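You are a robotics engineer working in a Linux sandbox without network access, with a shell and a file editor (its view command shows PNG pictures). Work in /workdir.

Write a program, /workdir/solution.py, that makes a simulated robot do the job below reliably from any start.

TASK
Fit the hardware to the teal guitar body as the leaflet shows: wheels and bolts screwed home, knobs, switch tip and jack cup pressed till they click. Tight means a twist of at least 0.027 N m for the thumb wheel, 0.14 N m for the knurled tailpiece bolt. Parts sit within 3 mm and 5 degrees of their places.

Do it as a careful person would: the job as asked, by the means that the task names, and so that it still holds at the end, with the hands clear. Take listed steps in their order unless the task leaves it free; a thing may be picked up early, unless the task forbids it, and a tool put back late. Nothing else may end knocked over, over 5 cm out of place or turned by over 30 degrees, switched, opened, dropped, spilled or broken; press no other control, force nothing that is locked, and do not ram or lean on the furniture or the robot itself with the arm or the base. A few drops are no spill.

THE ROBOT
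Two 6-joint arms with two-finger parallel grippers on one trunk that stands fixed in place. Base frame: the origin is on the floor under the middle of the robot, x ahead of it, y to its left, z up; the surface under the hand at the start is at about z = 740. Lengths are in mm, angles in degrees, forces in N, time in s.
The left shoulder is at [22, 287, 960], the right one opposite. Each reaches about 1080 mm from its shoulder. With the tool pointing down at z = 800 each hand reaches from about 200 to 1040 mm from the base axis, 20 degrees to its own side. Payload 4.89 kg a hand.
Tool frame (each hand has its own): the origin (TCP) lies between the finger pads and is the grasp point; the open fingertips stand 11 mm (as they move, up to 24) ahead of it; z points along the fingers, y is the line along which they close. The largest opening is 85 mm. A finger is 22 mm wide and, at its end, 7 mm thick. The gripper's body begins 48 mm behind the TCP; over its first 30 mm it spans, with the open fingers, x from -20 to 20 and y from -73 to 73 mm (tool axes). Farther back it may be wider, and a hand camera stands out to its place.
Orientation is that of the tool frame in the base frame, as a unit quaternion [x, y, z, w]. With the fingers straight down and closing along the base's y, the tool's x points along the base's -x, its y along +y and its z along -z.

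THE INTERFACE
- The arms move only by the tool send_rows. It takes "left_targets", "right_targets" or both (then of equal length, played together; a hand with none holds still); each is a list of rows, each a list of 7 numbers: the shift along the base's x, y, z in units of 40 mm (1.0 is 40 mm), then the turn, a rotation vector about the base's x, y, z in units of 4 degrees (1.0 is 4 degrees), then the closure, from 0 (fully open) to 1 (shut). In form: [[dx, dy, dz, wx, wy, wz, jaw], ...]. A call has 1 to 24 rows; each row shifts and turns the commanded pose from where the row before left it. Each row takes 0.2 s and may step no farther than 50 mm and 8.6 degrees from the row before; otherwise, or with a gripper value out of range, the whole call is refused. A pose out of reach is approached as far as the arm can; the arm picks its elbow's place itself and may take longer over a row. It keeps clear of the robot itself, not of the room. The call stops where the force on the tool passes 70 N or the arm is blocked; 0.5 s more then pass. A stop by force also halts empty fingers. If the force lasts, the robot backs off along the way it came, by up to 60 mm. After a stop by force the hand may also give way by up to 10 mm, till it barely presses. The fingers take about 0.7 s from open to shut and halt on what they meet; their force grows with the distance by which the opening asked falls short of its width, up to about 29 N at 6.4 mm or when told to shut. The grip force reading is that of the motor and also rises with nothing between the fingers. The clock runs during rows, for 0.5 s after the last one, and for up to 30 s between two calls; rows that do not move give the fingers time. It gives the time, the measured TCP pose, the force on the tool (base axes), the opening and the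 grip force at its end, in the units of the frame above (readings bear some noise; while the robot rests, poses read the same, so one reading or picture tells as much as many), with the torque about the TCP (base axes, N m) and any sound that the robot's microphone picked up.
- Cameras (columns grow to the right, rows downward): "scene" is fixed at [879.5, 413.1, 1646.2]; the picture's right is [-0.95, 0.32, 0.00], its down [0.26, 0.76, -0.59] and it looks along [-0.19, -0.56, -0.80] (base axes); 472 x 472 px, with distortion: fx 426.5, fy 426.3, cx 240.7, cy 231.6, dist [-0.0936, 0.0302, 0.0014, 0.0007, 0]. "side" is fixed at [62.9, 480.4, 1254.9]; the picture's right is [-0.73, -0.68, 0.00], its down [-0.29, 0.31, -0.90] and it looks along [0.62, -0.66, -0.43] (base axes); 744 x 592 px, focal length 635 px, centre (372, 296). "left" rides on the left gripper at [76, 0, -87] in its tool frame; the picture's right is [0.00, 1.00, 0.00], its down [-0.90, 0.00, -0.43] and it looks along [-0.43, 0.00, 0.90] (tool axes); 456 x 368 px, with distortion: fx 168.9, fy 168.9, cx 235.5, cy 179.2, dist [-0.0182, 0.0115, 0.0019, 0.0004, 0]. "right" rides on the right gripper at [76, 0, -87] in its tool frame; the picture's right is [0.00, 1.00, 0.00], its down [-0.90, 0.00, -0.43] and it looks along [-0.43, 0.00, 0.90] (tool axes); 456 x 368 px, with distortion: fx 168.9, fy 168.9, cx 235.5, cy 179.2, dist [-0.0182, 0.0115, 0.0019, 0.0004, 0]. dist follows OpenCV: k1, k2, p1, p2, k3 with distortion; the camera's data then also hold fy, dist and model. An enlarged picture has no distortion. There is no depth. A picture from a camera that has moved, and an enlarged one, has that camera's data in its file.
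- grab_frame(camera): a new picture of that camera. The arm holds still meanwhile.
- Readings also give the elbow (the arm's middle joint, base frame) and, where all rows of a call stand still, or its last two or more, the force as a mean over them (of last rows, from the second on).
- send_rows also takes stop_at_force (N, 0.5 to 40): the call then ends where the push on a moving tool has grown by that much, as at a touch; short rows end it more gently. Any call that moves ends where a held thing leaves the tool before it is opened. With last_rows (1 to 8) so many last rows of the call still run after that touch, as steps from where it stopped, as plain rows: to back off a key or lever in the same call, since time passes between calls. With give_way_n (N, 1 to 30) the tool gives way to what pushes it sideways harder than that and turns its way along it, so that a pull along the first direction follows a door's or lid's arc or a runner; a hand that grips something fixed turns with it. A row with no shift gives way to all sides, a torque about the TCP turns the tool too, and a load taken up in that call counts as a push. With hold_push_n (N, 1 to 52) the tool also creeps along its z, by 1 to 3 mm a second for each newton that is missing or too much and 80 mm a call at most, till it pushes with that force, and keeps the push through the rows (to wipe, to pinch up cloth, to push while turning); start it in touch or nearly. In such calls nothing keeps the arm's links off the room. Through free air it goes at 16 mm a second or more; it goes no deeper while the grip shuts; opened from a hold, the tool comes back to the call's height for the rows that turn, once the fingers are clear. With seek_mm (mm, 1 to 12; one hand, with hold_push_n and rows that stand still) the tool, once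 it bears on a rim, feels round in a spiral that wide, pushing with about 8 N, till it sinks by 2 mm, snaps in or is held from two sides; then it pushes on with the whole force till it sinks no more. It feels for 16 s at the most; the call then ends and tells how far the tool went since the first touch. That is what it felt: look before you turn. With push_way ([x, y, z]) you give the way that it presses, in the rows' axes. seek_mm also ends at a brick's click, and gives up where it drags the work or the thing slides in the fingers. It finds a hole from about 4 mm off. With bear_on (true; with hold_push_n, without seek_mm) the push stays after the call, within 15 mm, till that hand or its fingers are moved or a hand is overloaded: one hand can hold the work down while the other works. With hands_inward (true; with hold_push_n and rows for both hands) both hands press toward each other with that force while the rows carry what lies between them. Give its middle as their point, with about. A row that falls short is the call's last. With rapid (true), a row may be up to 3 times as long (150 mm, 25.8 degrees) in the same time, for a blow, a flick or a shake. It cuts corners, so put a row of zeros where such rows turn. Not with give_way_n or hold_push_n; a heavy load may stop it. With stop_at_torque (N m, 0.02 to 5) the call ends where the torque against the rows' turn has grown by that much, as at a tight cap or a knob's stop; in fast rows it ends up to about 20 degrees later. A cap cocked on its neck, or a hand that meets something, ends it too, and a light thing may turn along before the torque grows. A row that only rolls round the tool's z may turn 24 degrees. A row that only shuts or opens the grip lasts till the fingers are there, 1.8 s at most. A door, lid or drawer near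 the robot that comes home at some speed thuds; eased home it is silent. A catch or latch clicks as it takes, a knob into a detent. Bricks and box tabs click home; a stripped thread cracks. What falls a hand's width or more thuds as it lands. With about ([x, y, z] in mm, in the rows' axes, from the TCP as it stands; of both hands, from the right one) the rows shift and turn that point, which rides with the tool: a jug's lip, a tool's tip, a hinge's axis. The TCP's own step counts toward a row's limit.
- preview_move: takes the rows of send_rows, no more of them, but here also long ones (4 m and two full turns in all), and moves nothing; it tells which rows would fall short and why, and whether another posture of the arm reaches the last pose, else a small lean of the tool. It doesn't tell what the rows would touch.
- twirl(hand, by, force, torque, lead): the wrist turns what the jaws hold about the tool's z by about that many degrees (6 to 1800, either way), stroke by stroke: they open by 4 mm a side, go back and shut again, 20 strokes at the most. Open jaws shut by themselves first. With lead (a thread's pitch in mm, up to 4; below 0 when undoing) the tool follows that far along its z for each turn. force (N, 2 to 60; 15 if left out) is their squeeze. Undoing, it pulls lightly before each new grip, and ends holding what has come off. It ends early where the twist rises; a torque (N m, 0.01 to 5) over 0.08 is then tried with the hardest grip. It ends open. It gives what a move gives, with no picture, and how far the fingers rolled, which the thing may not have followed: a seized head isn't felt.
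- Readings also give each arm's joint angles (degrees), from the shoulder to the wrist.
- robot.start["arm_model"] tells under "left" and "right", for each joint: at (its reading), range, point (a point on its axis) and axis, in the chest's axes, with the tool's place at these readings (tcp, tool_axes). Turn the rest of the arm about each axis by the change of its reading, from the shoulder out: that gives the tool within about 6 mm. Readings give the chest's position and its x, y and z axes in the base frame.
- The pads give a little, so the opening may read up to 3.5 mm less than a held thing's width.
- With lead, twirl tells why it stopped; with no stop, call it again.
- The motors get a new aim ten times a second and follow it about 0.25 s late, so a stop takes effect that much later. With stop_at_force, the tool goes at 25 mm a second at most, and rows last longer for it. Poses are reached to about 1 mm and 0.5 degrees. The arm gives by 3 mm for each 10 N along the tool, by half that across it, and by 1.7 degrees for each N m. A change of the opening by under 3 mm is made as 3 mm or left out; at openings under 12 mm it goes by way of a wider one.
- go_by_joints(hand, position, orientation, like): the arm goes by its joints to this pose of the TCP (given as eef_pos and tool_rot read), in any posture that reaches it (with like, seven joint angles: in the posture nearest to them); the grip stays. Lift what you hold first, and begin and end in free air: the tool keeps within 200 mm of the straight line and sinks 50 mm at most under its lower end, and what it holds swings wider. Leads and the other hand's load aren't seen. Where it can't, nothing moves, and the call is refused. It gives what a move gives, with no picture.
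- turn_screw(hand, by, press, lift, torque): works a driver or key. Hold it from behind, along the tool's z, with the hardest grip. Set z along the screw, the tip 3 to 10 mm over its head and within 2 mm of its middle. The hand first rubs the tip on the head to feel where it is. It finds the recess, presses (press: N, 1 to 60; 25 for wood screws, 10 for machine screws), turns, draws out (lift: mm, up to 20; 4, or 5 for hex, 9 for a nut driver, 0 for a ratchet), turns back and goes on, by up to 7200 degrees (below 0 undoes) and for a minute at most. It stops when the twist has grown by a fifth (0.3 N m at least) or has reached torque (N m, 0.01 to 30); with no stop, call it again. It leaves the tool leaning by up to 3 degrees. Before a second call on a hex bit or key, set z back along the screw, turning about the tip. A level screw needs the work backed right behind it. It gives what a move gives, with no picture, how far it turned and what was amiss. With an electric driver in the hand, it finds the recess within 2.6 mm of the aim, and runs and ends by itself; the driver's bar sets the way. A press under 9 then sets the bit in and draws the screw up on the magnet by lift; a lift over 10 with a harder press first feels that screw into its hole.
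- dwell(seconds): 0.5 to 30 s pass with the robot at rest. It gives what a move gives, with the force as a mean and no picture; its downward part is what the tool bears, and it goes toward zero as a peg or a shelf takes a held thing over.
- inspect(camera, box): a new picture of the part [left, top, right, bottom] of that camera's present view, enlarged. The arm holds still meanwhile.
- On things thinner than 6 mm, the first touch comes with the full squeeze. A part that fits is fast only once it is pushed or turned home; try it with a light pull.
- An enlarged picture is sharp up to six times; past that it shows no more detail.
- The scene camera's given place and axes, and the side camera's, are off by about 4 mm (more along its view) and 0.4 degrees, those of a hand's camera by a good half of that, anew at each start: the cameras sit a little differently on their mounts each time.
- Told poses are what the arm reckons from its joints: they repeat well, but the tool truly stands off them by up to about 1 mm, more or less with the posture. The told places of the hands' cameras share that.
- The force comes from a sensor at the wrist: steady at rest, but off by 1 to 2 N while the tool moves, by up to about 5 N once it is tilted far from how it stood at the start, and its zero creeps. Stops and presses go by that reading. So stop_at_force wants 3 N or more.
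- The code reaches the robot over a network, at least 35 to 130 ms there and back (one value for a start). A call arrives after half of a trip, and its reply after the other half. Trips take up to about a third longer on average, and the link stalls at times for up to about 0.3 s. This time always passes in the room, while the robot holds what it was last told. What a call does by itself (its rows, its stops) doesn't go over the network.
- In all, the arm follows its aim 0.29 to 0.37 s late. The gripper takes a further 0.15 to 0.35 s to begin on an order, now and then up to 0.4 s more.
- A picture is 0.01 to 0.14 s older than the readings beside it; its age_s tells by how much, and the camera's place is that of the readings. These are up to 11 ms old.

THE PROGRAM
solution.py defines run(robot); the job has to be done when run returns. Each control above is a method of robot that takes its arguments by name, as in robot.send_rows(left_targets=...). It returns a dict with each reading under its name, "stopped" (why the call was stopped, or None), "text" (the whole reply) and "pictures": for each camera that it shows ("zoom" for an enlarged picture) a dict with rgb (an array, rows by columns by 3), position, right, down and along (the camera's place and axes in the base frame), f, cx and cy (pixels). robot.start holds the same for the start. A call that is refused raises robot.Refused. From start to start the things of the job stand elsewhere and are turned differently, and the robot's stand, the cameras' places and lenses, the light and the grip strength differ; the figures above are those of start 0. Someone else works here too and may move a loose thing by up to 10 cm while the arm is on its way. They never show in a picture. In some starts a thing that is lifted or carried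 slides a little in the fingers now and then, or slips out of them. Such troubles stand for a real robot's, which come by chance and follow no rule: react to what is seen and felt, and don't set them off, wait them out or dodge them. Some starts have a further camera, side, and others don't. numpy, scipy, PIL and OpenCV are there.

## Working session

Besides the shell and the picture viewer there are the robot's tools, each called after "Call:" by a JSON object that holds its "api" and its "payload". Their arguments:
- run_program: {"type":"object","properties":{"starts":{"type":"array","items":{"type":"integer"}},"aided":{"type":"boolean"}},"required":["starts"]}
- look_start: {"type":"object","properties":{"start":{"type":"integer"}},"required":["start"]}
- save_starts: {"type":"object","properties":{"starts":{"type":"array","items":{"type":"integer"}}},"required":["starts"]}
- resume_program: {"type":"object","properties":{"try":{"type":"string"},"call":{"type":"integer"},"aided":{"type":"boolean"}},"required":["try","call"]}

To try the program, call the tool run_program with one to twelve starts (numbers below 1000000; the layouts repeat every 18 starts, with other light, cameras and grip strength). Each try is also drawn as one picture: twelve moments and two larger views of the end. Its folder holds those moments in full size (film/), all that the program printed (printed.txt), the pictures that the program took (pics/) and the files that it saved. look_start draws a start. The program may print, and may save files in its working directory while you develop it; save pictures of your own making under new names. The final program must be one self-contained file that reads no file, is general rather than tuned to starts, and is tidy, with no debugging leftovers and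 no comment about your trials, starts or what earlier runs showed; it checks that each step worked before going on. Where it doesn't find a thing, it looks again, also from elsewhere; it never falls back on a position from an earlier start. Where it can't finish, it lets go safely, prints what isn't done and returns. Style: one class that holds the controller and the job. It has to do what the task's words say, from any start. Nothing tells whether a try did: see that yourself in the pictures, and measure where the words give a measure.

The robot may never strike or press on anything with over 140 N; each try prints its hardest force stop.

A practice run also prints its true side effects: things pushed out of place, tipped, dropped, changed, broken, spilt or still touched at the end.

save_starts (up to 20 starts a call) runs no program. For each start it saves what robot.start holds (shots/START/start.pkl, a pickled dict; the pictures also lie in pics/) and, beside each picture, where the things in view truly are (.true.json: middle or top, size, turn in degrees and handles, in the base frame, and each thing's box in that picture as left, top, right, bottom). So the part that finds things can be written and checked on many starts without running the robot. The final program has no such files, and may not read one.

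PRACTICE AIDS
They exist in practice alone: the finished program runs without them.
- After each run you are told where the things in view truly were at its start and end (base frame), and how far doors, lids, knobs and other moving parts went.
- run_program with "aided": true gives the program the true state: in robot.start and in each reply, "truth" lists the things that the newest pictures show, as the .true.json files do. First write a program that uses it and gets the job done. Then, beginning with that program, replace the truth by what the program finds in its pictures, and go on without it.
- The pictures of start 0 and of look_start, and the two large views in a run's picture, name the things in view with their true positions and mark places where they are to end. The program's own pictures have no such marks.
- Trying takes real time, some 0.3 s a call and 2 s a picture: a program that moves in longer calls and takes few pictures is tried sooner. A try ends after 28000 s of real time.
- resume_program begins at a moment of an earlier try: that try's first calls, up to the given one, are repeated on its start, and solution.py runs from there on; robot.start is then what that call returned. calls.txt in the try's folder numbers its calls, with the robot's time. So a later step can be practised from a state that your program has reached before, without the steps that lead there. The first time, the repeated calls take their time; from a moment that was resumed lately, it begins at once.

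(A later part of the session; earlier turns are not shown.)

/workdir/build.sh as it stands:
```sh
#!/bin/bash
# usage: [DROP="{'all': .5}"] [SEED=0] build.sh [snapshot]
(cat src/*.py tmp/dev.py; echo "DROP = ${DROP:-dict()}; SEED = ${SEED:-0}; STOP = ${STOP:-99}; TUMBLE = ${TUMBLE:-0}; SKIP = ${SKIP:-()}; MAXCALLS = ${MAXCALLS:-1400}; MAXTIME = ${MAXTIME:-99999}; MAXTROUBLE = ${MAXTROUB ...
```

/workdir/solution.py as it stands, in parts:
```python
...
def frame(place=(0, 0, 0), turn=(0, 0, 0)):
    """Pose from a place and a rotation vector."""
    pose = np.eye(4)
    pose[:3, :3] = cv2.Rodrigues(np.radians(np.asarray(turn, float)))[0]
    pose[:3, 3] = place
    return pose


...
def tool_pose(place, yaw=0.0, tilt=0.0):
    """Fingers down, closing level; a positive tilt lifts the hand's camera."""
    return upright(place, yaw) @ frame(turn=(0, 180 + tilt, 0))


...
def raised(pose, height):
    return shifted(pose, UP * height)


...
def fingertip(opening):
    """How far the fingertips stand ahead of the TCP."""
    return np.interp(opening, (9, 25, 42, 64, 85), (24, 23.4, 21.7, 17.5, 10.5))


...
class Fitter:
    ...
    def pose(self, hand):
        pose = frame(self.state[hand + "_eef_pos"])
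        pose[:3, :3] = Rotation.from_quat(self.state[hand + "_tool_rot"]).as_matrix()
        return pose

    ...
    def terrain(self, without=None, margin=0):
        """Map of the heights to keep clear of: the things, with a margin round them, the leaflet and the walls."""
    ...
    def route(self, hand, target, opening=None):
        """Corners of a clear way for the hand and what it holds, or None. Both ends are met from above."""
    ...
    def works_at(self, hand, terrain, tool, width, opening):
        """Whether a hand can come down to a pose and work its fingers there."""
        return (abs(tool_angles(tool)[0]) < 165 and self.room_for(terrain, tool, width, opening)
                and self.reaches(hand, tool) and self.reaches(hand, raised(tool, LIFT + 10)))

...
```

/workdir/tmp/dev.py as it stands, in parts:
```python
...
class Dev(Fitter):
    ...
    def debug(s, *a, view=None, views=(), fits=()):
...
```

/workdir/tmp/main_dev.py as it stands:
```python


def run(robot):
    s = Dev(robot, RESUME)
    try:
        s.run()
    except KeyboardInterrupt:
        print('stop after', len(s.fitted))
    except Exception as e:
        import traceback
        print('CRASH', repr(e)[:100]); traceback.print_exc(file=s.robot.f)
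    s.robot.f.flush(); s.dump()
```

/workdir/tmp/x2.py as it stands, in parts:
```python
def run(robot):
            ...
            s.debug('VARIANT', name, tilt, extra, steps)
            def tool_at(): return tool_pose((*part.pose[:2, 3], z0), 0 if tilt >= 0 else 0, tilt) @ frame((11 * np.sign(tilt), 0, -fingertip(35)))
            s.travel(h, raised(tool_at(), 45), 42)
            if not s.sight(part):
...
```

```bash
cd /workdir && cat src/45_survey.py src/60_job.py
```

```text
    # ---- surveying

    def overlook(self, point, distance, yaws=(0, -45, 45, -90, 90)):
        """Brings a hand's camera over a point."""
        sides = {"left": 250, "right": -350}
        hands = sorted(HANDS, key=lambda hand: abs(point[1] - sides[hand]) - 150 * (hand == self.hand))
        for tilt, yaw, hand in itertools.product((0, -10, -20, -30), yaws, [self.hand] if self.held else hands):
            pose = self.viewpoint(point, distance, yaw, tilt, 7)
            if self.reaches(hand, pose) and self.route(hand, pose):
                self.travel(hand, pose, None if self.held else 85)
                return
        raise Trouble("there is no place to look from")

    def top_view(self, point, half):
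        """A sharp view of a square round a point, joined from four enlarged pictures."""
        tiles = [apply(frame(point), grid((0, x), (0, y), [0])) for x in (-half, half) for y in (-half, half)]
        return mosaic([self.look(self.hand, tile, 6) for tile in tiles], point, half)

    def glimpse_body(self):
        """Finds the body roughly with any camera, with the arms moved aside if they hide it."""
        pictures = self.robot.start["pictures"]
        for _ in range(2):
            pose, score = max((rough_body(make_view(picture, camera_pose(picture))) for picture in pictures.values()),
                              key=lambda fit: fit[1])
            self.debug("glimpse", pose[:2, 3], heading(pose[:3, 0]), score)
            if score > 0.5:
                self.body = pose
                return
            for hand in HANDS:
                self.park(hand)
            pictures = {camera: self.robot.grab_frame(camera=camera)["pictures"][camera] for camera in pictures}
        raise Trouble("the body is not to be seen")

    def find_body(self):
        """Measures the body's pose from above."""
        model = assembly(STUDS + self.fitted, BODY_MARKS)
        for yaws in ((0, 20, -20), (40, 0), (-40, 0)):
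            middle = apply(self.body, BODY_MIDDLE)
            self.overlook(middle, 400, yaws)
            view = self.look(self.hand, middle, 240)
            rough, cover = rough_body(view)
            poses = [swivelled(rough, BODY_MIDDLE, yaw) for yaw in range(-4, 5)]
            pose, score = locate([view], model, poses, 16, (8, 8, 3, 0, 0, 2))
            self.debug("body", (pose - self.body)[:3, 3], heading(pose[:3, 0]), cover, score, view=view)
            if cover > 0.4:
                self.body = upright((*pose[:2, 3], TABLE + BODY_HEIGHT), heading(pose[:3, 0]))
                if score > 0.5:
                    return
        raise Trouble("the body is not to be seen")

    def find_bounds(self):
        """Finds the leaflet and the table's end, to keep clear of them."""
        middle = apply(self.body, BODY_MIDDLE)
        for yaws in ((0, 20, -20), (30, 0), (-30, 0)):
            self.overlook(middle, 400, yaws)
            self.set_jaws(0)
            view = self.look(self.hand, middle, 2000)
            (leaflet, score), (end, clarity) = find_leaflet(view, middle[0] + 170), find_table_end(view, middle)
            self.debug("bounds", leaflet[:2, 3], heading(leaflet[:3, 0]), score, end, clarity, view=view)
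            if min(score, clarity) > 0.4:
                self.leaflet, self.table_end = leaflet, end
                self.bounds = np.maximum(self.terrain(), TABLE + TRAY_HEIGHT) + PICKUP.height
                return
        raise Trouble("the leaflet or the table's end is not to be seen")

    def find_tray(self, view, point):
        """Looks for the tray, and tells its two ends apart by the parts on it."""
        poses = [upright((*point[:2], TABLE + TRAY_HEIGHT), yaw) for yaw in range(0, 180, 3)]
        pose, score = locate([view], TRAY, poses, 110, (5, 5, 2, 0, 0, 3))
        ends = [upright((*pose[:2, 3], TABLE + TRAY_HEIGHT), heading(pose[:3, 0]) + turn) for turn in (0, 180)]
        self.debug("tray", pose[:2, 3], heading(pose[:3, 0]), score)
        if score > 0.55 and self.tray is not None:
            self.tray = min(ends, key=lambda end: norm(turn_between(self.tray, end)))
        elif score > 0.55:
            seated = [sum(locate([view], model, [end @ seat], 3, play(model, seat), 1)[1] > 0.6
                          for model, seat in TRAY_SEATS) for end in ends]
            self.tray = ends[np.argmax(seated)] if max(seated) > 1 else None

    def missing(self, model):
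        """How many parts of a kind are neither fitted nor known to lie somewhere."""
        known = [part.model for part in self.loose] + [other for _, other in self.fitted]
        return model.count - sum(other is model for other in known)

    def is_new(self, part):
        return self.missing(part.model) and not any(overlap(part, other) for other in self.loose)

    def enter(self, part):
        if self.is_new(part):
            self.loose.append(part)
            self.debug("enter", part.model.name, middle_of(part.model, part.pose), lean(part.pose), part.score)

    def rest_place(self, view, pixel, height):
        """The spot under a point that shows at a pixel, at some height over the face that it rests on."""
        for corners in self.faces():
            point = on_plane(view, pixel, corners[0, 2] + height)
            if cv2.pointPolygonTest(corners[:, :2].astype(np.float32), tuple(point[:2]), False) > 0:
                return point - UP * height
        return on_plane(view, pixel, TABLE + height) - UP * height

    def likenesses(self, view):
        """For each missing kind of part, how far each pixel may belong to one: no wood, no teal and no known thing."""
        tone, light = tones(view)
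        foreign = np.clip((abs(tone - 1.05) - 0.25) / 0.2, 0, 1) * ~teal(view.lab)
        foreign = cv2.morphologyEx(foreign, cv2.MORPH_CLOSE, np.ones((5, 5)))
        for pose, model in self.standing() + [(self.leaflet, LEAFLET)]:
            known = cv2.dilate(silhouette(view, model, pose), np.ones((3, 3)))
            foreign *= 1 - known
            if model is PICKUP and known.any():
                cream = np.percentile(view.lab[known > 0], 60, axis=0)
                odd = known * ~teal(view.lab) * (norm(view.lab - cream, axis=2) > 16)
                on_top = cv2.morphologyEx(odd, cv2.MORPH_OPEN, np.ones((13, 13))) > 0
                foreign[on_top] = light[on_top] = 1
        return [(model, foreign if model is BLACK_KNOB else foreign * np.clip((light - 0.4) / 0.15, 0, 1))
                for model in HARDWARE if self.missing(model)]

    def spots(self, view, likeness, model, tilt):
        """Places, yaws and scores at which a part may rest at a tilt."""
        height = middle_of(model, resting(model, tilt, 0))[2]
        found = [(self.rest_place(view, pixel, height), yaw, score)
                 for pixel, yaw, score in blobs(view, likeness, model, tilt, model.count + 2)]
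        return [spot for spot in found if spot[0][1] > self.table_end]

    def trials(self, view, likeness, model):
        """Groups of poses worth fitting for a part, each as (poses, radius, handicap)."""
        for rank, tilt in enumerate(model.rests[:1] if model.long else model.rests):
            turns = range(-8, 9, 4) if model.long else (-20, 0, 20, 160, 180, 200) if tilt % 180 else [0]
            for spot, yaw, _ in self.spots(view, likeness, model, tilt):
                yield [shifted(resting(model, tilt, yaw + turn), spot) for turn in turns], 7, 0.15 * rank
        for poses in LEANING_WHEELS if model is WHEEL and self.tray is not None else ():
            yield [self.tray @ pose for pose in poses], 2, -0.1

    def candidates(self, view):
        """Missing parts that a view from above seems to show, scored by their edges and their colour."""
        for model, likeness in self.likenesses(view):
            for poses, radius, handicap in self.trials(view, likeness, model):
                pose, score = locate([view], model, poses, radius, play(model, poses[0]), 2)
                mask, shown = silhouette(view, model, pose), in_sight(view, apply(pose, model.points)).mean()
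                if score > 0.45 and shown > 0.9 and colour_fits(view, model, mask):
                    score += (stencil(mask) * likeness).sum() - handicap
                    yield SimpleNamespace(model=model, pose=pose, score=score)

    def look_down(self, place):
        """A view from above on a place. The tray is looked for in it, if it is unknown or has moved."""
        point = np.array([*place[:2], TABLE])
        self.overlook(point, 420)
        view = self.top_view(point, 205)
        self.debug("survey", point, view=view)
        if self.tray is None or is_gone(view, TRAY, self.tray):
            self.find_tray(view, point)
        return view

    def enter_seated(self, view):
        """Enters the parts that a view shows on their seats in the tray."""
        for model, seat in TRAY_SEATS if self.tray is not None else ():
            pose, score = locate([view], model, [self.tray @ seat], 3, play(model, seat), 2)
            if score > 0.6 and norm((pose - self.tray @ seat)[:2, 3]) < 3:
                self.enter(SimpleNamespace(model=model, pose=pose, score=score + 1))

    def survey(self, places):
        """Looks down on some places and enters the parts that show there.

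        Of the unsure ones the long parts go first, as a piece of one may look like a small part.
        """
        views = []
        for place in places:
            with suppress(Trouble):
                views.append(self.look_down(apply(self.body, (*place, 0))))
        for view in views:
            self.enter_seated(view)
        for least, bonus in ((SURE, 0), (1.05, 1)):
            parts = [part for view in views for part in self.candidates(view) if part.score > least]
            for part in sorted(parts, key=lambda part: -part.score - bonus * part.model.long):
                self.enter(part)

    def suspects(self, view):
        """Missing parts that a view from above may show in any attitude, each with its other likely poses."""
        terrain = self.relief()
        for model, likeness in self.likenesses(view):
            spots = [spot for tilt in model.rests for spot in self.spots(view, likeness, model, tilt)]
            spots.sort(key=lambda spot: -spot[2])
            spots = [spot for k, spot in enumerate(spots) if all(norm(spot[0] - other[0]) > 12 for other in spots[:k])]
            for spot, yaw, _ in spots[:3]:
                poses = [shifted(pose, spot) for pose in attitudes(model, yaw)]
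                poses += [on_top for pose in poses if 4 < ((on_top := settled(terrain, model, pose)) - pose)[2, 3] < 50]
                fits = []
                for others in filter(None, (scan(view, model, poses, radius, 30, 1) for radius in (9, 3))):
                    pose, score = locate([view], model, others[:8], 1, FREE_PLAY, 6)
                    if score > 0.35 and colour_fits(view, model, mask := silhouette(view, model, pose)):
                        score += (stencil(mask) * likeness).sum()
                        fits.append(SimpleNamespace(model=model, pose=pose, others=others, score=score))
                yield from sorted(fits, key=lambda fit: fit.score)[-1:]

    def side_views(self, point, margin):
        """Two close views of a point, from sides that lie well apart."""
        views, terrain = [], self.relief()
        for tilt, yaw in itertools.product((0, -15, 15, 30), (-60, 60, 0, -120, 120, -90, 90, -30, 30)):
            pose = self.viewpoint(point, 215, yaw, tilt, 22)
            ray = unit(apply(pose, self.mount[self.hand][:3, 3]) - point)
            if (len(views) < 2 and all(ray @ unit(view.pose[:3, 3] - point) < 0.85 for view in views)
                    and self.reaches(self.hand, pose) and self.route(self.hand, pose)):
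                self.travel(self.hand, pose, 85)
                views.append(self.look(self.hand, point, margin, terrain))
        if not views:
            raise Trouble("there is no place to look from")
        return views

    def examine(self, part, top):
        """Finds from close by how a suspected part lies and adds to its score, or zeroes that if it is none."""
        model = part.model
        views = self.side_views(middle_of(model, part.pose), model.radius + model.height / 2 + 18)
        part.pose, score = fit_fallen(top, views, model, [part.pose] + part.others)
        least = all_round(views, model, part.pose)
        self.debug("examine", model.name, middle_of(model, part.pose), lean(part.pose), least, score, part.score, views=views, fits=[(model, part.pose)])
        part.score = (part.score + least) * (score > model.clear and least > 0.25)

    def doubts(self, part):
        """How often such a part was doubted at this place."""
        return sum(other.model is part.model and overlap(part, other) for other in self.doubtful)

    def search(self, place):
        """Looks down on a place for the parts that have gone missing, however they lie."""
        view = self.look_down(place)
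        self.loose = [part for part in self.loose if not is_gone(view, part.model, part.pose)]
        self.enter_seated(view)
        for part in sorted(self.suspects(view), key=lambda part: -part.score):
            if part.score > 0.75 and self.doubts(part) < 2 and self.is_new(part):
                self.examine(part, view)
                if part.score > 1.5:
                    self.enter(part)
                else:
                    self.doubtful.append(part)

    def find(self, model, site):
        """A loose part of a kind; those that are missing are looked for, first where one was last seen."""
        places = [apply(self.body, (*at, 0)) for at in LOOKOUTS + MORE_LOOKOUTS]
        if self.last_seen is not None:
            places = sorted(places + [self.last_seen], key=lambda place: norm((place - self.last_seen)[:2]))
        while places and self.missing(model):
            with suppress(Trouble):
                self.search(places.pop(0))
        for part in sorted(self.doubtful, key=lambda part: -part.score):
            if part.model is model and part.score > SURE:
                self.enter(part)
        parts = [part for part in self.loose if part.model is model]
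        if not parts:
            self.loose, self.doubtful = [part for part in self.loose if part.score > SURE], []
            raise Trouble("it is nowhere to be seen")
        return min(parts, key=lambda part: norm((part.pose - site)[:2, 3]))

    # ---- the steps

    def lower(self, model, feel):
        """Lowers the held part onto its site; where it stops on the rim, feel has it feel for its way."""
        hand = self.hand
        depth = self.pose(hand)[2, 3] - self.foot() + model.release - 1.5
        self.sink(depth, 1.5, 4)
        self.debug("foot", model.name, self.foot())
        if model.release + 2.5 < self.foot() < model.entry - 1.5:
            self.sink(depth, 1.5, 8)
            self.debug("foot again", model.name, self.foot())
        elif feel and model.release + 2.5 < self.foot() < model.entry + 2.5:
            self.follow(hand, [], still=3, hold_push_n=6, seek_mm=3, push_way=[0, 0, -1])
            self.aim[hand] = self.pose(hand)
            self.debug("felt", model.name, self.foot())
        if not self.still_held():
            raise Trouble("it slipped out of the fingers")
        if self.foot() > model.release + 2.5:
            return False
        if model.push:
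            self.sink(depth + model.seat - model.release - 0.3 * model.push, 1.5, model.push)
            self.debug("pushed", self.foot(), self.clicked)
        return True

    def put_on(self, model, at, feature):
        """Brings a part to its site and lets it go there."""
        if not self.held:
            self.fetch(model, self.body @ frame((*at, 0)))
        self.clicked = False
        for feel in (False, True, True):
            self.bring(self.body @ frame((*at, 0)), feature)
            if self.lower(model, feel):
                part = self.held
                self.let_go()
                self.lose(part)
                return
        self.set_aside()
        raise Trouble("it does not go onto its site")

    def upright_over(self, point, width, opening, yaws=YAWS):
        """A hand and its upright pose with the fingertips at a point."""
        terrain = self.terrain()
        yaws = sorted(yaws, key=lambda yaw: abs(yaw - tool_angles(self.aim[self.hand])[0]))
        for hand, yaw in itertools.product(sorted(HANDS, key=lambda hand: hand != self.hand), yaws):
            tool = tool_pose(point + UP * fingertip(width), yaw)
            if self.works_at(hand, terrain, tool, width, opening):
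                return hand, tool
        raise Trouble("its site is out of reach")

    def on_site(self, model, at):
        """Looks at a site from above, in doubt from a second side too; gives the pose of the part on it, or None."""
        site, opening = self.body @ frame((*at, 0)), model.width + 6
        top = model.release if model.pitch or model.clicks else model.seat
        poses = [raised(site, height) for height in np.arange(model.seat, top + 5, 2.0)]
        for turn in (0, 60):
            yaws = [yaw for yaw in YAWS if abs(yaw - tool_angles(self.aim[self.hand])[0]) >= turn]
            hand, tool = self.upright_over(apply(site, UP * 52), opening, opening, yaws)
            self.travel(hand, tool, opening)
            view = self.look(hand, apply(raised(site, model.seat), model.points), 10, self.relief())
            pose, score = locate([view], model, poses, 5, (1, 1, 3, 0, 0, 1 * model.long))
            offset = (inv(site) @ pose)[:3, 3]
            self.debug("on site", model.name, offset, turn_between(site, pose)[2], score, view=view, fits=[(model, pose)])
            if score > model.clear and norm(offset[:2]) < model.slack and model.seat - 3 < offset[2] < top + 3:
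                return pose
            if score < model.clear - 0.2:
                break
        return None

    def tighten(self, model, idle):
        """Rolls the gripping fingers on in small steps; tells whether the part then bore its twist."""
        most = 0
        for _ in range(10):
            self.follow(self.hand, rolls(self.aim[self.hand], 3), still=2)
            most = max(most, self.state[self.hand + "_torque"][2] - idle)
            if most > model.twist + 0.07:
                break
        self.debug("tighten", most)
        return most > model.twist + 0.025

    def screw(self, model, pose):
        """Screws a part home in half turns. The open fingers go back above it, clear of its neighbours."""
        point = np.array([*pose[:2, 3], self.body[2, 3] + model.seat + model.hold - 5.2])
        hand, tool = self.upright_over(point, model.width, model.width + 5, [90 + wrap(heading(self.body[:3, 0]), 90)])
        self.travel(hand, raised(tool, 20), model.width + 5)
        for _ in range(int(2 * (model.release - model.seat) / model.pitch) + 6):
            if self.sink(tool[2, 3], 5, 4) and self.pose(hand)[2, 3] > tool[2, 3] + 2.5:
                raise Trouble("the fingers met something")
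            if abs(self.set_jaws(0) - model.width) > 3:
                raise Trouble("the fingers did not close on it")
            idle = self.state[hand + "_torque"][2]
            tight = self.follow(hand, rolls(self.aim[hand], 180), stop_at_torque=0.09) and self.tighten(model, idle)
            self.set_jaws(model.width + 5)
            above = raised(self.aim[hand], 13)
            if tight:
                self.move(hand, above)
                return
            self.follow(hand, [above, above] + rolls(above, tool_angles(above)[0] - tool_angles(tool)[0]))
            self.move(hand, raised(tool, 13), still=1)
        raise Trouble("it does not get tight")

    def press(self, model, pose):
        """Presses a part with the shut fingers, ever harder, till it clicks."""
        hand, tool = self.upright_over(apply(pose, UP * (model.height + 8)), 0, 0)
        self.set_jaws(0)
        self.travel(hand, tool, 0)
        home = self.body[2, 3] + model.seat + model.height + fingertip(0)
        for force in (18, 28, 38):
            self.sink(home - 0.3 * force - 3, 1.5, force)
            self.debug("press", force, self.pose(hand)[2, 3] - home, self.clicked)
            if self.clicked:
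                return
        if self.pose(hand)[2, 3] > home + 1:
            raise Trouble("it does not click home")

    def fit(self, model, at, feature, again):
        """One step of the leaflet. When it is tried again, the part may be on its site already."""
        self.clicked, pose = False, None
        if again and not self.held:
            pose = self.on_site(model, at)
            unbolted = self.fitted and self.fitted[-1][1] is TAILPIECE
            if pose is None and unbolted and self.on_site(TAILPIECE, (0, 0)) is None:
                self.last_seen = apply(self.body, self.fitted.pop()[0])
                raise Trouble("the tailpiece has shifted")
        if pose is None:
            self.put_on(model, at, feature)
            pose = self.on_site(model, at)
        if pose is None:
            raise Trouble("it is not on its site")
        if model.pitch:
            self.screw(model, pose)
        if model.clicks and not self.clicked:
            self.press(model, pose)
        if model.pitch or model.clicks:
            pose = self.on_site(model, at)
            if pose is None or pose[2, 3] > self.body[2, 3] + model.seat + 2.5:
                raise Trouble("it is not home")
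        self.fitted.append(((*at, model.seat), model))
        self.last_seen, self.doubtful, self.failed = None, [], []

    def get_clear(self):
        """Gets the hand away from the work after something has failed."""
        if self.held and not self.still_held():
            self.held.pose = self.pose(self.hand)
            self.lose(self.held)
        if not self.held and self.closure[self.hand] == 1:
            self.set_jaws(self.state[self.hand + "_width"] + 6)
        if self.pose(self.hand)[2, 3] < self.body[2, 3] + 120:
            self.rise(40)

    def recover(self, attempt):
        """Prepares another attempt at a step."""
        self.get_clear()
        self.find_body()
        if self.held and attempt > 1:
            self.set_aside()

    # ---- the job

    def get_ready(self):
        """Finds the body, the bounds and the parts, and calibrates the hands' cameras."""
        if self.body is None:
            self.glimpse_body()
        self.find_body()
        self.mat = raised(self.body, MAT_HEIGHT - BODY_HEIGHT)
        self.find_bounds()
        for hand in HANDS[::-1]:
            if hand not in self.calibrated:
                self.calibrate(hand)
        self.survey(LOOKOUTS)
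        if self.tray is None:
            self.loose = []
            self.survey(MORE_LOOKOUTS + LOOKOUTS)
        self.ready = True

    def work(self):
        """Takes the steps in their order, each with several attempts."""
        attempt = failures = 0
        while len(self.fitted) < len(STEPS):
            try:
                if not self.ready:
                    self.get_ready()
                    attempt = 0
                self.debug("=== step", STEPS[len(self.fitted)][0].name, attempt)
                if attempt:
                    self.recover(attempt)
                self.fit(*STEPS[len(self.fitted)], again=attempt > 0)
                attempt = 0
            except (Trouble, self.robot.Refused) as trouble:
                self.debug("TROUBLE", str(trouble))
                attempt, failures = attempt + 1, failures + 1
                if attempt == ATTEMPTS or failures == 4 * ATTEMPTS:
                    raise

    def let_go_safely(self):
        """Puts down what is still held: on a spare place, or else on whatever is under it."""
        with suppress(Trouble, self.robot.Refused):
            self.get_clear()
            if self.held:
                self.set_aside()
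        if self.held:
            self.sink(TABLE, 3, 3)
            self.let_go()

    def run(self):
        try:
            self.work()
        except (Trouble, self.robot.Refused) as trouble:
            left = [model.name for model, _, _ in STEPS[len(self.fitted):]]
            print(f"Stopped at the {left[0]}: {trouble}. Not done: {', '.join(left)}.")
            if self.hand:
                self.let_go_safely()
        for hand in sorted(HANDS, key=lambda hand: hand != self.hand):
            with suppress(Trouble, self.robot.Refused):
                self.park(hand)
```

```bash
cd /workdir && cat src/25_models.py src/35_finding.py
```

```text
def placed(planes, pose):
    """Half spaces of a solid that stands at this pose."""
    normals = planes[:, :3] @ pose[:3, :3].T
    return np.c_[normals, planes[:, 3] - normals @ pose[:3, 3]]


def hardware(name, count, solids, marks=(), spacing=0.7, **facts):
    """Model of a part, with the facts that its handling needs."""
    model = shape(solids, marks, spacing)
    vars(model).update(name=name, count=count, long=False, rests=(0,), topples=(), pitch=0, clicks=False, push=0,
                       clear=0.45, slack=4, steepest=63 if facts.get("long") else 56,
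                       height=model.points[:, 2].max(), radius=norm(model.points[:, :2], axis=1).max())
    vars(model).update(facts)
    return model


def fingertip(opening):
    """How far the fingertips stand ahead of the TCP."""
    return np.interp(opening, (9, 25, 42, 64, 85), (24, 23.4, 21.7, 17.5, 10.5))


def grid(*axes):
    return np.stack(np.meshgrid(*axes), axis=-1).reshape(-1, len(axes))


@lru_cache(maxsize=256)
def hand_points(width, opening):
    """Points of a hand whose fingers close from an opening to a width, in the tool frame."""
    tip = fingertip(width)
    half = np.vstack([
        grid(np.linspace(-11, 11, 9), np.linspace(width / 2 + 0.5, opening / 2 + 7, 5), tip - np.r_[0, 4, 9, 16, 25]),
        grid((-18, 0, 18), opening / 2 + np.r_[0, 8, 16], [tip - 33]),
        grid((-14, 0, 14), opening / 2 + np.r_[24, 34], [tip - 45]),
        grid((-25, 0, 25), (0, 25, 50), [-46]),
        grid((-14, 0, 14), (62, 71), [-59]),
        grid((-70, -40, 45), (0, 40), (-72, -140, -210)),
        grid((60, 85, 110), (0, 20), (-70, -100, -130))])
    return np.vstack([half, half * (1, -1, 1)])


def finger_hulls(opening):
    """Half spaces of the two fingers and the palm, in the tool frame."""
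    tip = fingertip(opening)
    pads = [hull(box(11, 3.7, 0, side * (opening / 2 + 3.7)), [(0.1, tip - 38), (0.1, tip)]) for side in (-1, 1)]
    links = [hull(box(18, 12, 0, side * (opening / 2 + 13)), [(0.1, -60), (0.1, tip - 36)]) for side in (-1, 1)]
    return pads + links + [hull(box(20, 73), [(0.1, -80), (0.1, -48)])]


def assembly(things, marks=(), spacing=1.5):
    """One model of several upright things, each given as (place, model)."""
    return shape([(np.add(core, at[:2]), [(radius, height + at[2], crease) for radius, height, crease in profile])
                  for at, model in things for core, profile in model.solids], marks, spacing)


# ---------------------------------------------------------------- the job

TABLE = 740.0

# rests: the tilts at which a loose part can lie, the likeliest first. topples: tilts from which it falls to a
# more upright rest. The fingers close on its width between one of the floors and the height hold. Over its site,
# its foot is first guided at the height entry, is let go at the height release, after a push if it has one, and
# ends at the height seat. clear: how well a picture must bear out its edges. slack: how far off its site it may
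# be seen. steepest: the largest tilt of the tool that sets it down. pitch and twist: its thread, and when that is tight.
PICKUP = hardware(
    "pickup", 2, [(box(38.5, 13.5), [(0.5, 0, 0), (3, 1, 0), (4, 3.5, 0), (4, 24.5, 0), (3, 27, 0), (0.5, 28, 0)])],
    [(dot(x), 2.6, 28.2) for x in np.arange(-25, 26, 10)], 1.5,
    long=True, rests=(0, 90, 180), width=35, floors=[4, 15], hold=25, entry=0, release=-11.5, seat=-17, clear=0.7)
WHEEL = hardware(
    "thumb wheel", 2, [(dot(), [(9.9, 0, 1), (9.9, 4.5, 0), (9.5, 5, 1)])], [(dot(), 2.3, 5)],
    rests=(0, 90), topples=(20, 40), width=20, floors=[0.8], hold=4.5, entry=21, release=7, seat=3.4,
    pitch=0.7, twist=0.027)
BRIDGE = hardware(
    "bridge", 1, [(bar(37.5), [(6.5, 0, 1), (6.5, 9.3, 1)]), (box(30, 2), [(0.3, 9.3, 0), (0.3, 13, 1)])],
    [(dot(x), 2.5, 9.3) for x in (-37, 37)], 1.0,
    long=True, rests=(0, 90, 140), width=13, floors=[1.5], hold=9, entry=21, release=8.5, seat=8.4)
TAILPIECE = hardware(
    "tailpiece", 1, [(bar(42), [(9, 0, 1), (9, 13, 1)])], [(dot(x), 4.5, 13) for x in (-41, 41)], 1.0,
    long=True, rests=(0, 90), width=18, floors=[2], hold=12, entry=0, release=0, seat=0, slack=2.5)
BOLT = hardware(
    "tailpiece bolt", 2,
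    [(dot(), [(3.95, 0, 1), (3.95, 22.8, 0)]), (dot(), [(9.95, 22.8, 1), (9.95, 30, 0), (9.2, 31, 1)])],
    rests=(75, 180), topples=(100, 115), width=20, floors=[23.8], hold=30, entry=13, release=-1, seat=-9.7,
    pitch=1.25, twist=0.14)
ORANGE_KNOB, BLACK_KNOB = (hardware(
    colour + " knob", 2,
    [(dot(), [(12.5, 0, 1), (12.5, 1.5, 0)]), (dot(), [(11.8, 1.5, 0), (11.4, 14.5, 0), (10.5, 16, 1)])],
    [(dot(), 3.1, 0)],
    rests=(0, 94, 180), topples=(20, 35, 110), width=23.5, floors=[4], hold=14, entry=14, release=8.5, seat=3.5,
    clicks=True)
    for colour in ("orange", "black"))
RING = hardware(
    "switch ring", 1, [(dot(), [(17.5, 0, 1), (17.5, 2, 1)])], [(dot(), 6.3, 2)],
    rests=(0, 90), topples=(20, 40), width=35, floors=[-8, -4, -2, 1.2], hold=2, entry=7, release=4.6, seat=0)
TIP = hardware(
    "switch tip", 1, [(dot(), [(4.85, 0, 1), (6, 10.5, 0), (6, 15.8, 1), (3.9, 18, 0)])], [(dot(), 1.9, 0)], 0.5,
    rests=(84, 0), width=12, floors=[7], hold=14, entry=22, release=16.5, seat=10.5, clicks=True, push=20)
CUP = hardware(
    "jack cup", 1, [(dot(), [(9.15, 0, 1), (9.15, 15, 0)]), (dot(), [(14, 15, 1), (14, 17.4, 0), (13.45, 18, 1)])],
    [(dot(), 3.2, 22)],
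    rests=(72, 180, 0), topples=(20, 100), width=28, floors=[13], hold=17.5, entry=0, release=-10, seat=-15, clicks=True)
HARDWARE = [PICKUP, WHEEL, BRIDGE, TAILPIECE, BOLT, ORANGE_KNOB, BLACK_KNOB, RING, TIP, CUP]

# The body's frame lies on its top face, midway between the tailpiece holes; the neck is toward -y.
BODY_HEIGHT, BODY_MIDDLE = 45, (0, -98, 0)
BODY_OUTLINE = [(116, -320), (99, -322), (54, -294), (29, -297), (29, -218), (-29, -218), (-29, -297), (-36, -297),
                (-50, -269), (-117, -267), (-131, -235), (-110, -129), (-121, -98), (-156, -39), (-165, 10),
                (-150, 68), (-103, 105), (-25, 126), (62, 121), (119, 97), (148, 69), (164, 15), (149, -54),
                (122, -103), (114, -140), (143, -239), (144, -267)]
MAT_OUTLINE, MAT_HEIGHT = box(170, 230, 0, -100), 3
CAVITIES, POSTS, HOLES = [(0, -88), (0, -184)], [(-37, -46), (37, -46)], [(-41, 0), (41, 0)]
ORANGE_POTS, BLACK_POTS = [(-98, -66), (-125, -21)], [(-85, 12), (-112, 57)]
SWITCH, JACK = (83, -246), (-45, 82)
BODY_FACES = [(box(42, 17, *at), -17) for at in CAVITIES] + [(BODY_OUTLINE, 0), (box(29, 39.5, 0, -257.5), -16)]
BODY_MARKS = ([(box(38.65, 13.65, *at), 4.35, 0) for at in CAVITIES] + [(dot(*at), 4.3, 0) for at in HOLES]
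              + [(dot(*JACK), 9.5, 0)])

# Where a part can be set down for a new grip: on bare places of the top, or across its straight edges.
SPARE_PLACES = [(45, 62), (10, 72), (100, -10), (105, 45), (-20, -135), (-85, -215)]
LEDGES = [upright((*np.add(start, end) / 2, 0), heading(np.subtract(end, start)) + 90) @ frame((-12, 0, 0))
          for start, end in zip(BODY_OUTLINE, BODY_OUTLINE[1:]) if norm(np.subtract(end, start)) > 55]

# The features that mark the sites.
CAVITY = shape([], [(box(38.65, 13.65), 4.35, 0)], 1.0)
POST = shape([(dot(), [(2, 0, 1), (2, 20.1, 0), (1.1, 21, 1)])], spacing=0.4)
POST_PAIR = assembly([((x, 0, z), model) for x in (-37, 37) for model, z in ((POST, 0), (WHEEL, WHEEL.seat))],
                     spacing=0.6)
HOLE_PAIR = shape([], [(dot(*at), 4.3, 0) for at in HOLES], 0.5)
TAILPIECE_HOLE = shape([], [(dot(), 4.5, 13)], 0.5)
POT = shape([(hexagon(12), [(0, 0, 0), (0, 3, 1)]), (dot(), [(3, 3, 0), (3, 13.2, 1), (2.2, 14, 1)])], spacing=0.4)
LEVER = shape([(dot(), [(6, 0, 1), (6, 6.15, 0), (5.15, 7, 1)]),
               (dot(), [(1.75, 7, 0), (1.75, 21.5, 0), (1.25, 22, 1)])], spacing=0.4)
JACK_HOLE = shape([], [(dot(), 9.5, 0)])
STUDS = [((*at, 0), model)
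         for model, places in ((POST, POSTS), (POT, ORANGE_POTS + BLACK_POTS), (LEVER, [SWITCH])) for at in places]

# The leaflet's steps: the part, its place on the body and the feature that is seen there.
STEPS = [(model, at, feature) for model, places, feature in (
    (PICKUP, CAVITIES, CAVITY),
    (WHEEL, POSTS, POST),
    (BRIDGE, [(0, -46)], POST_PAIR),
    (TAILPIECE, [(0, 0)], HOLE_PAIR),
    (BOLT, HOLES, TAILPIECE_HOLE),
    (ORANGE_KNOB, ORANGE_POTS, POT),
    (BLACK_KNOB, BLACK_POTS, POT),
    (RING, [SWITCH], LEVER),
    (TIP, [SWITCH], LEVER),
    (CUP, [JACK], JACK_HOLE)) for at in places]

# The tray's frame lies in the middle of its top face. A wheel that is off its peg may lean on it.
TRAY_HEIGHT, TRAY_OUTLINE = 16, box(108, 50)
TRAY = shape([(TRAY_OUTLINE, [(0, -TRAY_HEIGHT, 1), (0, 0, 1)])], spacing=2)
PEGS = shape([(dot(*at), [(radius, 0, 1), (radius, height, 1)]) for at, radius, height in
              [((-80.5, 0), 8, 8), ((-80.5, 0), 6, 15), ((22.5, 25), 2, 10)]
              + [((-32.5, y), radius, height) for y in (-25, 25) for radius, height in ((5, 8), (2, 16))]])
TRAY_SEATS = [(RING, frame((-80.5, 0, 8))), (TIP, frame((22.5, 25, 0))), (CUP, frame((22.5, -25, -8)))] + [
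    (model, frame((x, y, z))) for model, x, z in ((WHEEL, -32.5, 8), (BOLT, 82.5, -13)) for y in (-25, 25)]
LEANING_WHEELS = [[upright((-32.5, y, 0), yaw) @ frame((12, 0, 4.5), (0, 26, 0)) for yaw in range(0, 360, 20)]
                  for y in (-25, 25)]

# The leaflet, with a margin; its frame lies in the middle of its foot, with x pointing to its back.
LEAFLET = shape([(box(100 - x / 2, 220, 92 + x / 2), [(0, 0, 1), (0, 1.73 * x + 25, 1)]) for x in range(0, 150, 10)],
                spacing=20)

# Where to look for the parts, in the body's frame: the first round, then farther afield.
LOOKOUTS = [(-120, -370), (190, -370), (30, 220), (-150, 180), (200, 180)]
MORE_LOOKOUTS = [(-130, -100), (150, -100), (-100, 450), (200, 450), (40, -420)]


# ---------------------------------------------------------------- finding things

CELL, SURE = 4, 1.35
FREE_PLAY = (3, 3, 2, 6, 6, 6)


def teal(lab):
    return (lab[..., 1] < -9) & (abs(lab[..., 2]) < -1.2 * lab[..., 1])


def plan_view(view, image, height):
    """The image laid out on the map at a height, in cells of CELL mm; zero where the view shows nothing."""
    places = grid(*(MAP_CORNER[k] + np.arange(0, MAP_SIZE[1 - k], CELL) for k in (0, 1)), [height])
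    shows = in_sight(view, places)
    columns = MAP_SIZE[1] // CELL
    return sample(image.astype(np.float32), project(view, places).reshape(-1, columns, 2)) * shows.reshape(-1, columns)


def match_patches(plan, patches, height, yaws):
    """Pose and score at which weighted outlines, given as (corners, weight), best cover a plan view."""
    half = int(max(norm(corners, axis=1).max() for corners, _ in patches) / CELL) + 1
    fits = []
    for yaw in yaws:
        pattern = np.zeros((2 * half + 1, 2 * half + 1), np.float32)
        for corners, weight in patches:
            corners = np.dot(corners, upright((0, 0, 0), yaw)[:2, :2].T) / CELL + half
            cv2.fillPoly(pattern, [np.round(corners * 16).astype(np.int32)], weight, shift=4)
        cover = cv2.filter2D(plan, -1, pattern / abs(pattern).sum(), borderType=cv2.BORDER_CONSTANT)
        _, score, _, at = cv2.minMaxLoc(cover)
        fits.append((upright((*(MAP_CORNER + np.multiply(at, CELL)), height), yaw), score))
    return max(fits, key=lambda fit: fit[1])


def rough_body(view):
    """Pose of the body from its colour and outline, and how well they match."""
    corners = np.array(BODY_OUTLINE, float)
    middle = corners.mean(axis=0)
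    plan = plan_view(view, teal(view.lab) * 2 - 1, TABLE + BODY_HEIGHT)
    patches = [((corners - middle) * 1.2, -1), (corners - middle, 1)]
    pose, score = match_patches(plan, patches, TABLE + BODY_HEIGHT, range(0, 360, 4))
    return pose @ frame((*-middle, 0)), score


def mosaic(views, point, half, cell=0.6):
    """Joins pictures taken from one place into a view straight down on a square round a point."""
    pose = frame(views[0].pose[:3, 3], (180, 0, 0))
    local, size = apply(inv(pose), point), int(2 * half / cell)
    picture = {"f": local[2] / cell, "cx": size / 2 - local[0] / cell, "cy": size / 2 - local[1] / cell,
               "rgb": np.zeros((size, size, 3), np.uint8)}
    places = on_plane(make_view(picture, pose), grid(np.arange(size), np.arange(size)), point[2]).reshape(size, size, 3)
    total, weights = 0, 0
    for view in views:
        pixels = project(view, places)
        weight = np.clip(np.minimum(pixels, view.size - 1 - pixels).min(axis=-1, keepdims=True), 0.01, 30)
        total, weights = total + weight * sample(view.rgb, pixels), weights + weight
    picture["rgb"] = np.round(total / weights).astype(np.uint8)
    return make_view(picture, pose, views[0].screens)


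def woodness(yellow):
    """From 1 where a picture's yellowness is the table's to -1 where it is grey or white."""
    return np.clip(5 * (yellow / np.percentile(yellow, 87) - 0.57), -1, 1)


def find_leaflet(view, beyond):
    """Pose of the leaflet, which stands beyond some x, and how well it matches."""
    paper = -woodness(view.lab[..., 2] / (view.lab[..., 0] + 16))
    paper[(paper > 0) & (view.lab[..., 0] < 0.7 * np.percentile(view.lab[..., 0], 70))] = 0
    patches = [(box(12, 208, 13), 1), (box(12, 210, -13), -1)]
    patches += [(box(12, 18, 13, side * y), weight) for side in (-1, 1) for y, weight in ((192, 3), (236, -3))]
    plan = plan_view(view, paper, TABLE)
    plan[:, :int((beyond - MAP_CORNER[0]) / CELL)] = 0
    return match_patches(plan, patches, TABLE, range(-40, 41, 2))


def find_table_end(view, middle):
    """The y at which the table ends to the right of a point, and how clear that edge is."""
    column, row = ((middle[:2] - MAP_CORNER) / CELL).astype(int)
    profile = plan_view(view, woodness(view.lab[..., 2]), TABLE)[:row, column - 35:column + 45].mean(axis=1)
    steps = np.convolve(profile, np.repeat([0.1, -0.1], 5), "valid")
    return MAP_CORNER[1] + CELL * (steps.argmax() + 4.5), steps.max()


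def tones(view):
    """Yellowness and lightness of each pixel, as shares of the wood's."""
    tone = view.lab[..., 2] / (view.lab[..., 0] + 16)
    wood = tone > min(0.2, np.percentile(tone, 98))
    return tone / np.median(tone[wood]), view.lab[..., 0] / np.median(view.lab[..., 0][wood])


def silhouette(view, model, pose):
    """Mask of the pixels that a thing covers."""
    mask = np.zeros(view.size[::-1], np.uint8)
    for core, profile in model.solids:
        points = apply(pose, np.vstack([ring(core, radius, height, 3)[0] for radius, height, _ in profile]))
        cv2.fillConvexPoly(mask, cv2.convexHull(np.round(project(view, points)).astype(np.int32)), 1)
    return mask


def stencil(mask):
    """Weights that compare a silhouette with a band round it."""
    band = cv2.dilate(mask, np.ones((13, 13))) - cv2.dilate(mask, np.ones((3, 3)))
    return (mask / max(mask.sum(), 1) - band / max(band.sum(), 1)).astype(np.float32)


def resting(model, tilt, yaw, slope=0):
    """Pose of a part that touches a level face, with its middle over the origin. A long part tilts about its length."""
    turn = (tilt, 0, 0) if model.long else (0, tilt, 0)
    pose = upright((0, 0, 0), yaw) @ frame(turn=(0, slope, 0)) @ frame(turn=turn) @ frame(-UP * model.height / 2)
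    return raised(pose, -apply(pose, model.points)[:, 2].min())


def attitudes(model, yaw):
    """Poses that cover the ways in which a fallen part can lie; a long one lies along about this yaw."""
    if model.long:
        return [resting(model, tilt, yaw + turn, slope)
                for tilt in range(0, 360, 18) for slope in range(-45, 46, 15) for turn in (-6, 0, 6)]
    tilts = {*model.rests, *range(0, 91 if model.height < 6 else 181, 15)}
    return [resting(model, tilt, yaw) for tilt in sorted(tilts) for yaw in (range(0, 360, 20) if tilt % 180 else [0])]


def settled(terrain, model, pose):
    """The pose, raised or lowered till the part touches the terrain."""
    return raised(pose, -clearance(terrain, apply(pose, model.points)))


def blobs(view, likeness, model, tilt, count):
    """Pixels, yaws and scores at which a resting part's silhouette best covers the pixels that are like it."""
    below = frame((*view.pose[:2, 3], TABLE))
    half = int(view.focal * (max(model.radius, model.height) + 10) / (view.pose[2, 3] - TABLE))
    patch = SimpleNamespace(**{**vars(view), "centre": np.array([half, half]), "size": np.array([2 * half + 1] * 2)})
    yaws = range(0, 180, 10) if model.long or tilt % 180 else [0]
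    scores = np.array([cv2.filter2D(likeness, -1, stencil(silhouette(patch, model, below @ resting(model, tilt, yaw))))
                       for yaw in yaws])
    best, found = scores.max(axis=0), []
    while len(found) < count and best.max() > 0.3:
        row, column = np.unravel_index(best.argmax(), best.shape)
        found.append(((column, row), yaws[scores[:, row, column].argmax()], best.max()))
        cv2.circle(best, (int(column), int(row)), half // 2, 0, -1)
    return found


def colour_fits(view, model, mask):
    """Whether what a mask covers is orange just if the part is. The bridge, with its brass saddles, may be either."""
    hues = (tones(view)[0] + view.lab[..., 1] / 5)[cv2.erode(mask, np.ones((3, 3))) > 0]
    return len(hues) > 0 and (model is BRIDGE or (np.percentile(hues, 85) > 2.5) == (model is ORANGE_KNOB))


def overlap(one, other):
    """Whether the middle of either part lies within the other."""
    return any((planes @ inv(a.pose) @ b.pose @ (0, 0, b.model.height / 2, 1)).max() < 4
               for a, b in ((one, other), (other, one)) for planes in a.model.hulls)


def play(model, pose):
    """How far a loose part's pose is left free in a fit."""
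    if min(abs(lean(pose) - tilt) for tilt in (0, *model.rests)) > 0.01:
        return FREE_PLAY
    return 3, 3, 0.7, 0, 0, 5 * (model.long or 1 < lean(pose) < 179)


def is_gone(view, model, pose):
    """Whether a view that should show a thing does not."""
    return (in_sight(view, apply(pose, model.points)).all()
            and locate([view], model, [pose], 4, (3, 3, 1, 0, 0, 2), 2)[1] < 0.3)


def fit_rests(views, model, pose):
    """For each way in which a part can rest near a pose, the pose that fits the views best."""
    terrain, spot = grown(views[0].terrain, -5), middle_of(model, pose)
    for tilt in model.rests:
        yaws = range(0, 360, 20) if tilt % 180 else [0]
        if model.long:
            yaws = [heading(pose[:3, 0]) + end + turn for end in (0, 180) for turn in (-6, -3, 0, 3, 6)]
        poses = [settled(terrain, model, shifted(resting(model, tilt, yaw), spot)) for yaw in yaws]
        yield locate(views, model, poses, 12, play(model, poses[0]))[0]


def likeliest(views, model, poses):
    """Of the poses in which a part neither sinks in nor floats, the one with the most edges that show, and its support.

    A part is likelier to rest than to lean, above all where there is nothing to lean on.
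    """
    low, high = (grown(views[0].terrain, margin) for margin in (-5, 3))

    def evidence(pose):
        points = apply(pose, model.points)
        if clearance(low, points) < -3 or clearance(high, points) > 6:
            return -np.inf
        level = ground(high, points).max() - ground(low, points).min() < 1
        odds = 1 if play(model, pose) != FREE_PLAY else 0.6 if level else 0.87
        return (edge_scores(views, model, pose) - 0.3).sum() * (odds + 0.05 * (lean(pose) < 45))

    best = max(poses, key=evidence)
    return best, support(views, model, best) * (evidence(best) > 0)


def fit_fallen(top, views, model, poses):
    """Pose and support of a part in close views, given poses that fit the view from above at some height."""
    low, high = (grown(views[0].terrain, margin) for margin in (-5, 3))
    rays = [middle_of(model, pose) - top.pose[:3, 3] for pose in poses]
    free = [shifted(pose, ray / ray[2] * height) for pose, ray in zip(poses, rays) for height in range(-48, 49, 3)]
    free = [pose for pose in free
            if clearance(low, points := apply(pose, model.points)) > -4 and clearance(high, points) < 4]
    fits = [refine([top, *views], model, pose, FREE_PLAY)
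            for view in views for pose in scan(view, model, free, 3, 6, 1)]
    fits += [pose @ frame(UP * model.height, (180, 0, 0)) for pose in fits]
    fits = [refine(views, model, pose, FREE_PLAY, (4, 3, 2, 2)) for pose in fits]
    best = likeliest(views, model, fits + poses[:1])[0]
    return likeliest(views, model, [best, *fit_rests(views, model, best)])
```

```bash
cd /workdir && python - <<'E'
s=open('tmp/x2.py').read()
s=s.replace("""            def tool_at(): return tool_pose((*part.pose[:2, 3], z0), 0 if tilt >= 0 else 0, tilt) @ frame((11 * np.sign(tilt), 0, -fingertip(35)))
""","""            def tool_y(yaw): return tool_pose((*part.pose[:2, 3], z0), yaw, tilt) @ frame((11 * np.sign(tilt), 0, -fingertip(35)))
            yaws = [y for y in (0, 30, -30, 60, -60, 90, -90, 120, -120, 150, -150) if s.works_at(h, s.terrain(part), raised(tool_y(y), 1.5), 35, 42) and s.route(h, raised(tool_y(y), 45), 42)]
            if not yaws:
                out.append(name + ':unreach'); continue
            def tool_at(): return tool_y(yaws[0])
            s.debug('yaws', yaws)
""")
open('tmp/x2.py','w').write(s)
E
MAXCALLS=500 ./build.sh && cat tmp/x2.py >> solution.py && cat tmp/dev.py | head -150
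```

```text
import pickle, time
np.set_printoptions(suppress=True, linewidth=220, precision=2)


class Spy:
    def __init__(s, robot):
        s.r = robot; s.start = robot.start; s.Refused = robot.Refused; s.f = open('log.txt', 'w'); s.t0 = time.time(); s.n = 0; s.truth = robot.start.get('truth')

    def __getattr__(s, name):
        def call(**kw):
            if s.n >= MAXCALLS or time.time() - s.t0 > MAXTIME: raise KeyboardInterrupt
            t0 = time.time(); r = getattr(s.r, name)(**kw); s.n += 1; t0 = time.time() - t0
            if r.get('truth'): s.truth = r['truth']
            if 'time' in r and name != 'grab_frame':
                h = kw.get('hand') or ('left' if 'left_targets' in kw else 'right')
                rows = kw.get(h + '_targets'); o = {k: v for k, v in kw.items() if 'targets' not in k and k != 'hand'}
                P = frame(r[h + '_eef_pos']); P[:3, :3] = Rotation.from_quat(r[h + '_tool_rot']).as_matrix()
                extra = [l for l in r['text'].split('\n') if l.strip() and not l.startswith(('left_', 'right_', 'chest', 'time', 'truth', 'left joints', 'right joints'))]
                print(f"  #{s.n} t{r['time']:.0f}/{t0:.0f} {h[0]} {name if not rows else len(rows)} {o or ''} {r[h+'_eef_pos']} {tool_angles(P).round(1).tolist()} F{r[h+'_force']} Tz{r[h+'_torque'][2]} w{r[h+'_width']} g{r[h+'_grasp_force']} {' | '.join(l[:150].replace(' hand): the force on the tool changed by as much as was asked; the commanded pose now lies on the row', 'F')[:(30 if 'force on the tool changed' in l else 150)] for l in extra)}", file=s.f, flush=True)
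            return r
        return call


NAMES = {id(v): k for k, v in globals().items() if isinstance(v, SimpleNamespace)}


class Dev(Fitter):
    def __init__(s, robot, resume=None):
        s.shots = []; s.n0 = 0
        if not resume: return Fitter.__init__(s, Spy(robot))
        p = pickle.Unpickler(open(resume, 'rb')); p.persistent_load = lambda k: globals()[k]
        d, start = p.load(); s.robot = Spy(robot); s.robot.start = {**robot.start, **start}
        Fitter.__init__(s, s.robot); vars(s).update(d); s.bounds = np.maximum(s.terrain(), 756) + 28; s.ready = True; s.n0 = int(resume.split('snap_')[1][:-4])

    def debug(s, *a, view=None, views=(), fits=()):
        tag = ''
        if a[0] == '=== step':
            with open(f'snap_{s.robot.n + s.n0}.pkl', 'wb') as f:
                p = pickle.Pickler(f); p.persistent_id = lambda o: NAMES.get(id(o))
                p.dump(({k: v for k, v in vars(s).items() if k not in ('robot', 'state', 'shots', 'solved', 'n0', 'get_ready', 'rng', 'dropped', 'troubles', 'bounds')}, {k: s.robot.start[k] for k in ('pictures', 'arm_model')}))
            a += (f'call {s.robot.n + s.n0}',); s.dump()
        for view in [view] if view is not None else views:
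            tag = f'[{len(s.shots)}]'
            s.shots.append(dict(name=' '.join(x for x in a[:2] if isinstance(x, str)), rgb=view.rgb, pose=view.pose, focal=view.focal, centre=view.centre, screens=view.screens, n=s.robot.n, things=[(p, NAMES[id(m)]) for p, m in s.standing()], world=(s.body, s.mat, s.tray, s.leaflet, s.table_end), fitted=[(at, NAMES[id(m)]) for at, m in s.fitted], loose=[(q.pose, NAMES[id(q.model)]) for q in s.loose],
                                fits=[([k for k, v in globals().items() if v is m][0], p) for m, p in fits], truth=s.robot.truth, tool=s.pose(s.hand) if s.hand else None))
        print(tag, *[round(x, 2) if isinstance(x, float) else x for x in a], file=s.robot.f, flush=True)

    def fit(s, model, at, feature, again):
        if len(s.fitted) >= STOP: raise KeyboardInterrupt
        if len(s.fitted) in SKIP:
            s.skipped = getattr(s, 'skipped', []) + [model]; s.fitted.append(((*at, -40), SimpleNamespace(**vars(model)))); NAMES[id(s.fitted[-1][1])] = NAMES[id(model)]; return
        try: Fitter.fit(s, model, at, feature, again)
        except Trouble as trouble:
            if 'on purpose' not in str(trouble):
                print('T', model.name[:12], str(trouble)[:32]); s.troubles = getattr(s, 'troubles', 0) + (3 if 'nowhere' in str(trouble) else 1)
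                if s.troubles >= MAXTROUBLE: s.debug('TROUBLE', str(trouble)); raise KeyboardInterrupt
            raise

    def travel(s, hand, target, opening=None):
        if not hasattr(s, 'rng'): s.rng = np.random.default_rng(int(abs(s.aim['right'][0, 3]) * 1000) + SEED); s.dropped = set()
        key = len(s.fitted)
        if s.held and key not in s.dropped and lean(s.held.pose) < 10 and s.rng.random() < DROP.get(s.held.model.name, DROP.get('all', 0)) and norm((target - s.aim[hand])[:2, 3]) > 60 and (way := s.route(hand, target)):
            s.dropped.add(key)
            if s.rng.random() < TUMBLE: s.tumble(hand)
            poses = legs([s.aim[hand], *way], 32); k = int(s.rng.integers(1, len(poses)))
            poses = [s.aim[hand]] + poses[:k + 4]
            rows = [[*map(float, np.r_[(b - a)[:3, 3] / 40, turn_between(a, b) / 4]), 1.0 if i < k else closure_for(s.held.width + 14)] for i, (a, b) in enumerate(zip(poses, poses[1:]))]
            rows += [[0] * 6 + rows[-1][6:]] * 3
            for j in range(len(rows) % 24 - 24 if len(rows) % 24 else 0, len(rows), 24): s.note(s.robot.send_rows(**{hand + '_targets': rows[max(j, 0):j + 24]}))
            s.aim[hand] = s.pose(hand); s.closure[hand] = rows[-1][6]; s.held.pose = s.pose(hand); s.debug('DROPPED', s.held.model.name, s.pose(hand)[:3, 3]); s.lose(s.held)
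            raise Trouble('dropped on purpose')
        Fitter.travel(s, hand, target, opening)

    def tumble(s, hand):
        part, ter = s.held, s.terrain(s.held, 3)
        for _ in range(200):
            at = apply(s.body, (s.rng.uniform(-150, 200), s.rng.uniform(-380, 200), 30))
            T = upright(at, s.rng.uniform(-80, 80)) @ frame(turn=(0, 0 if part.model.long else s.rng.uniform(-30, 70), 0)) @ frame(turn=(s.rng.choice([-1, 1]) * s.rng.uniform(50, 75), 0, 0)) @ frame(turn=(0, 180, 0))
            T = raised(T, 4 - clearance(ter, np.vstack([apply(T, hand_points(part.width, part.width + 30)), apply(T @ part.in_hand, part.model.points)])))
            if T[2, 3] - ground(ter, T[:3, 3]) < 65 and T[2, 3] < 860 and s.reaches(hand, T) and s.route(hand, T):
                Fitter.travel(s, hand, T); s.set_jaws(part.width + 25); s.move(hand, T @ frame(-UP * 40)); part.pose = T; s.debug('DROPPED tumbling', part.model.name, T[:3, 3]); s.lose(part)
                raise Trouble('dropped on purpose')

    def dump(s):
        pickle.dump(s.shots, open('shots.pkl', 'wb'))
```

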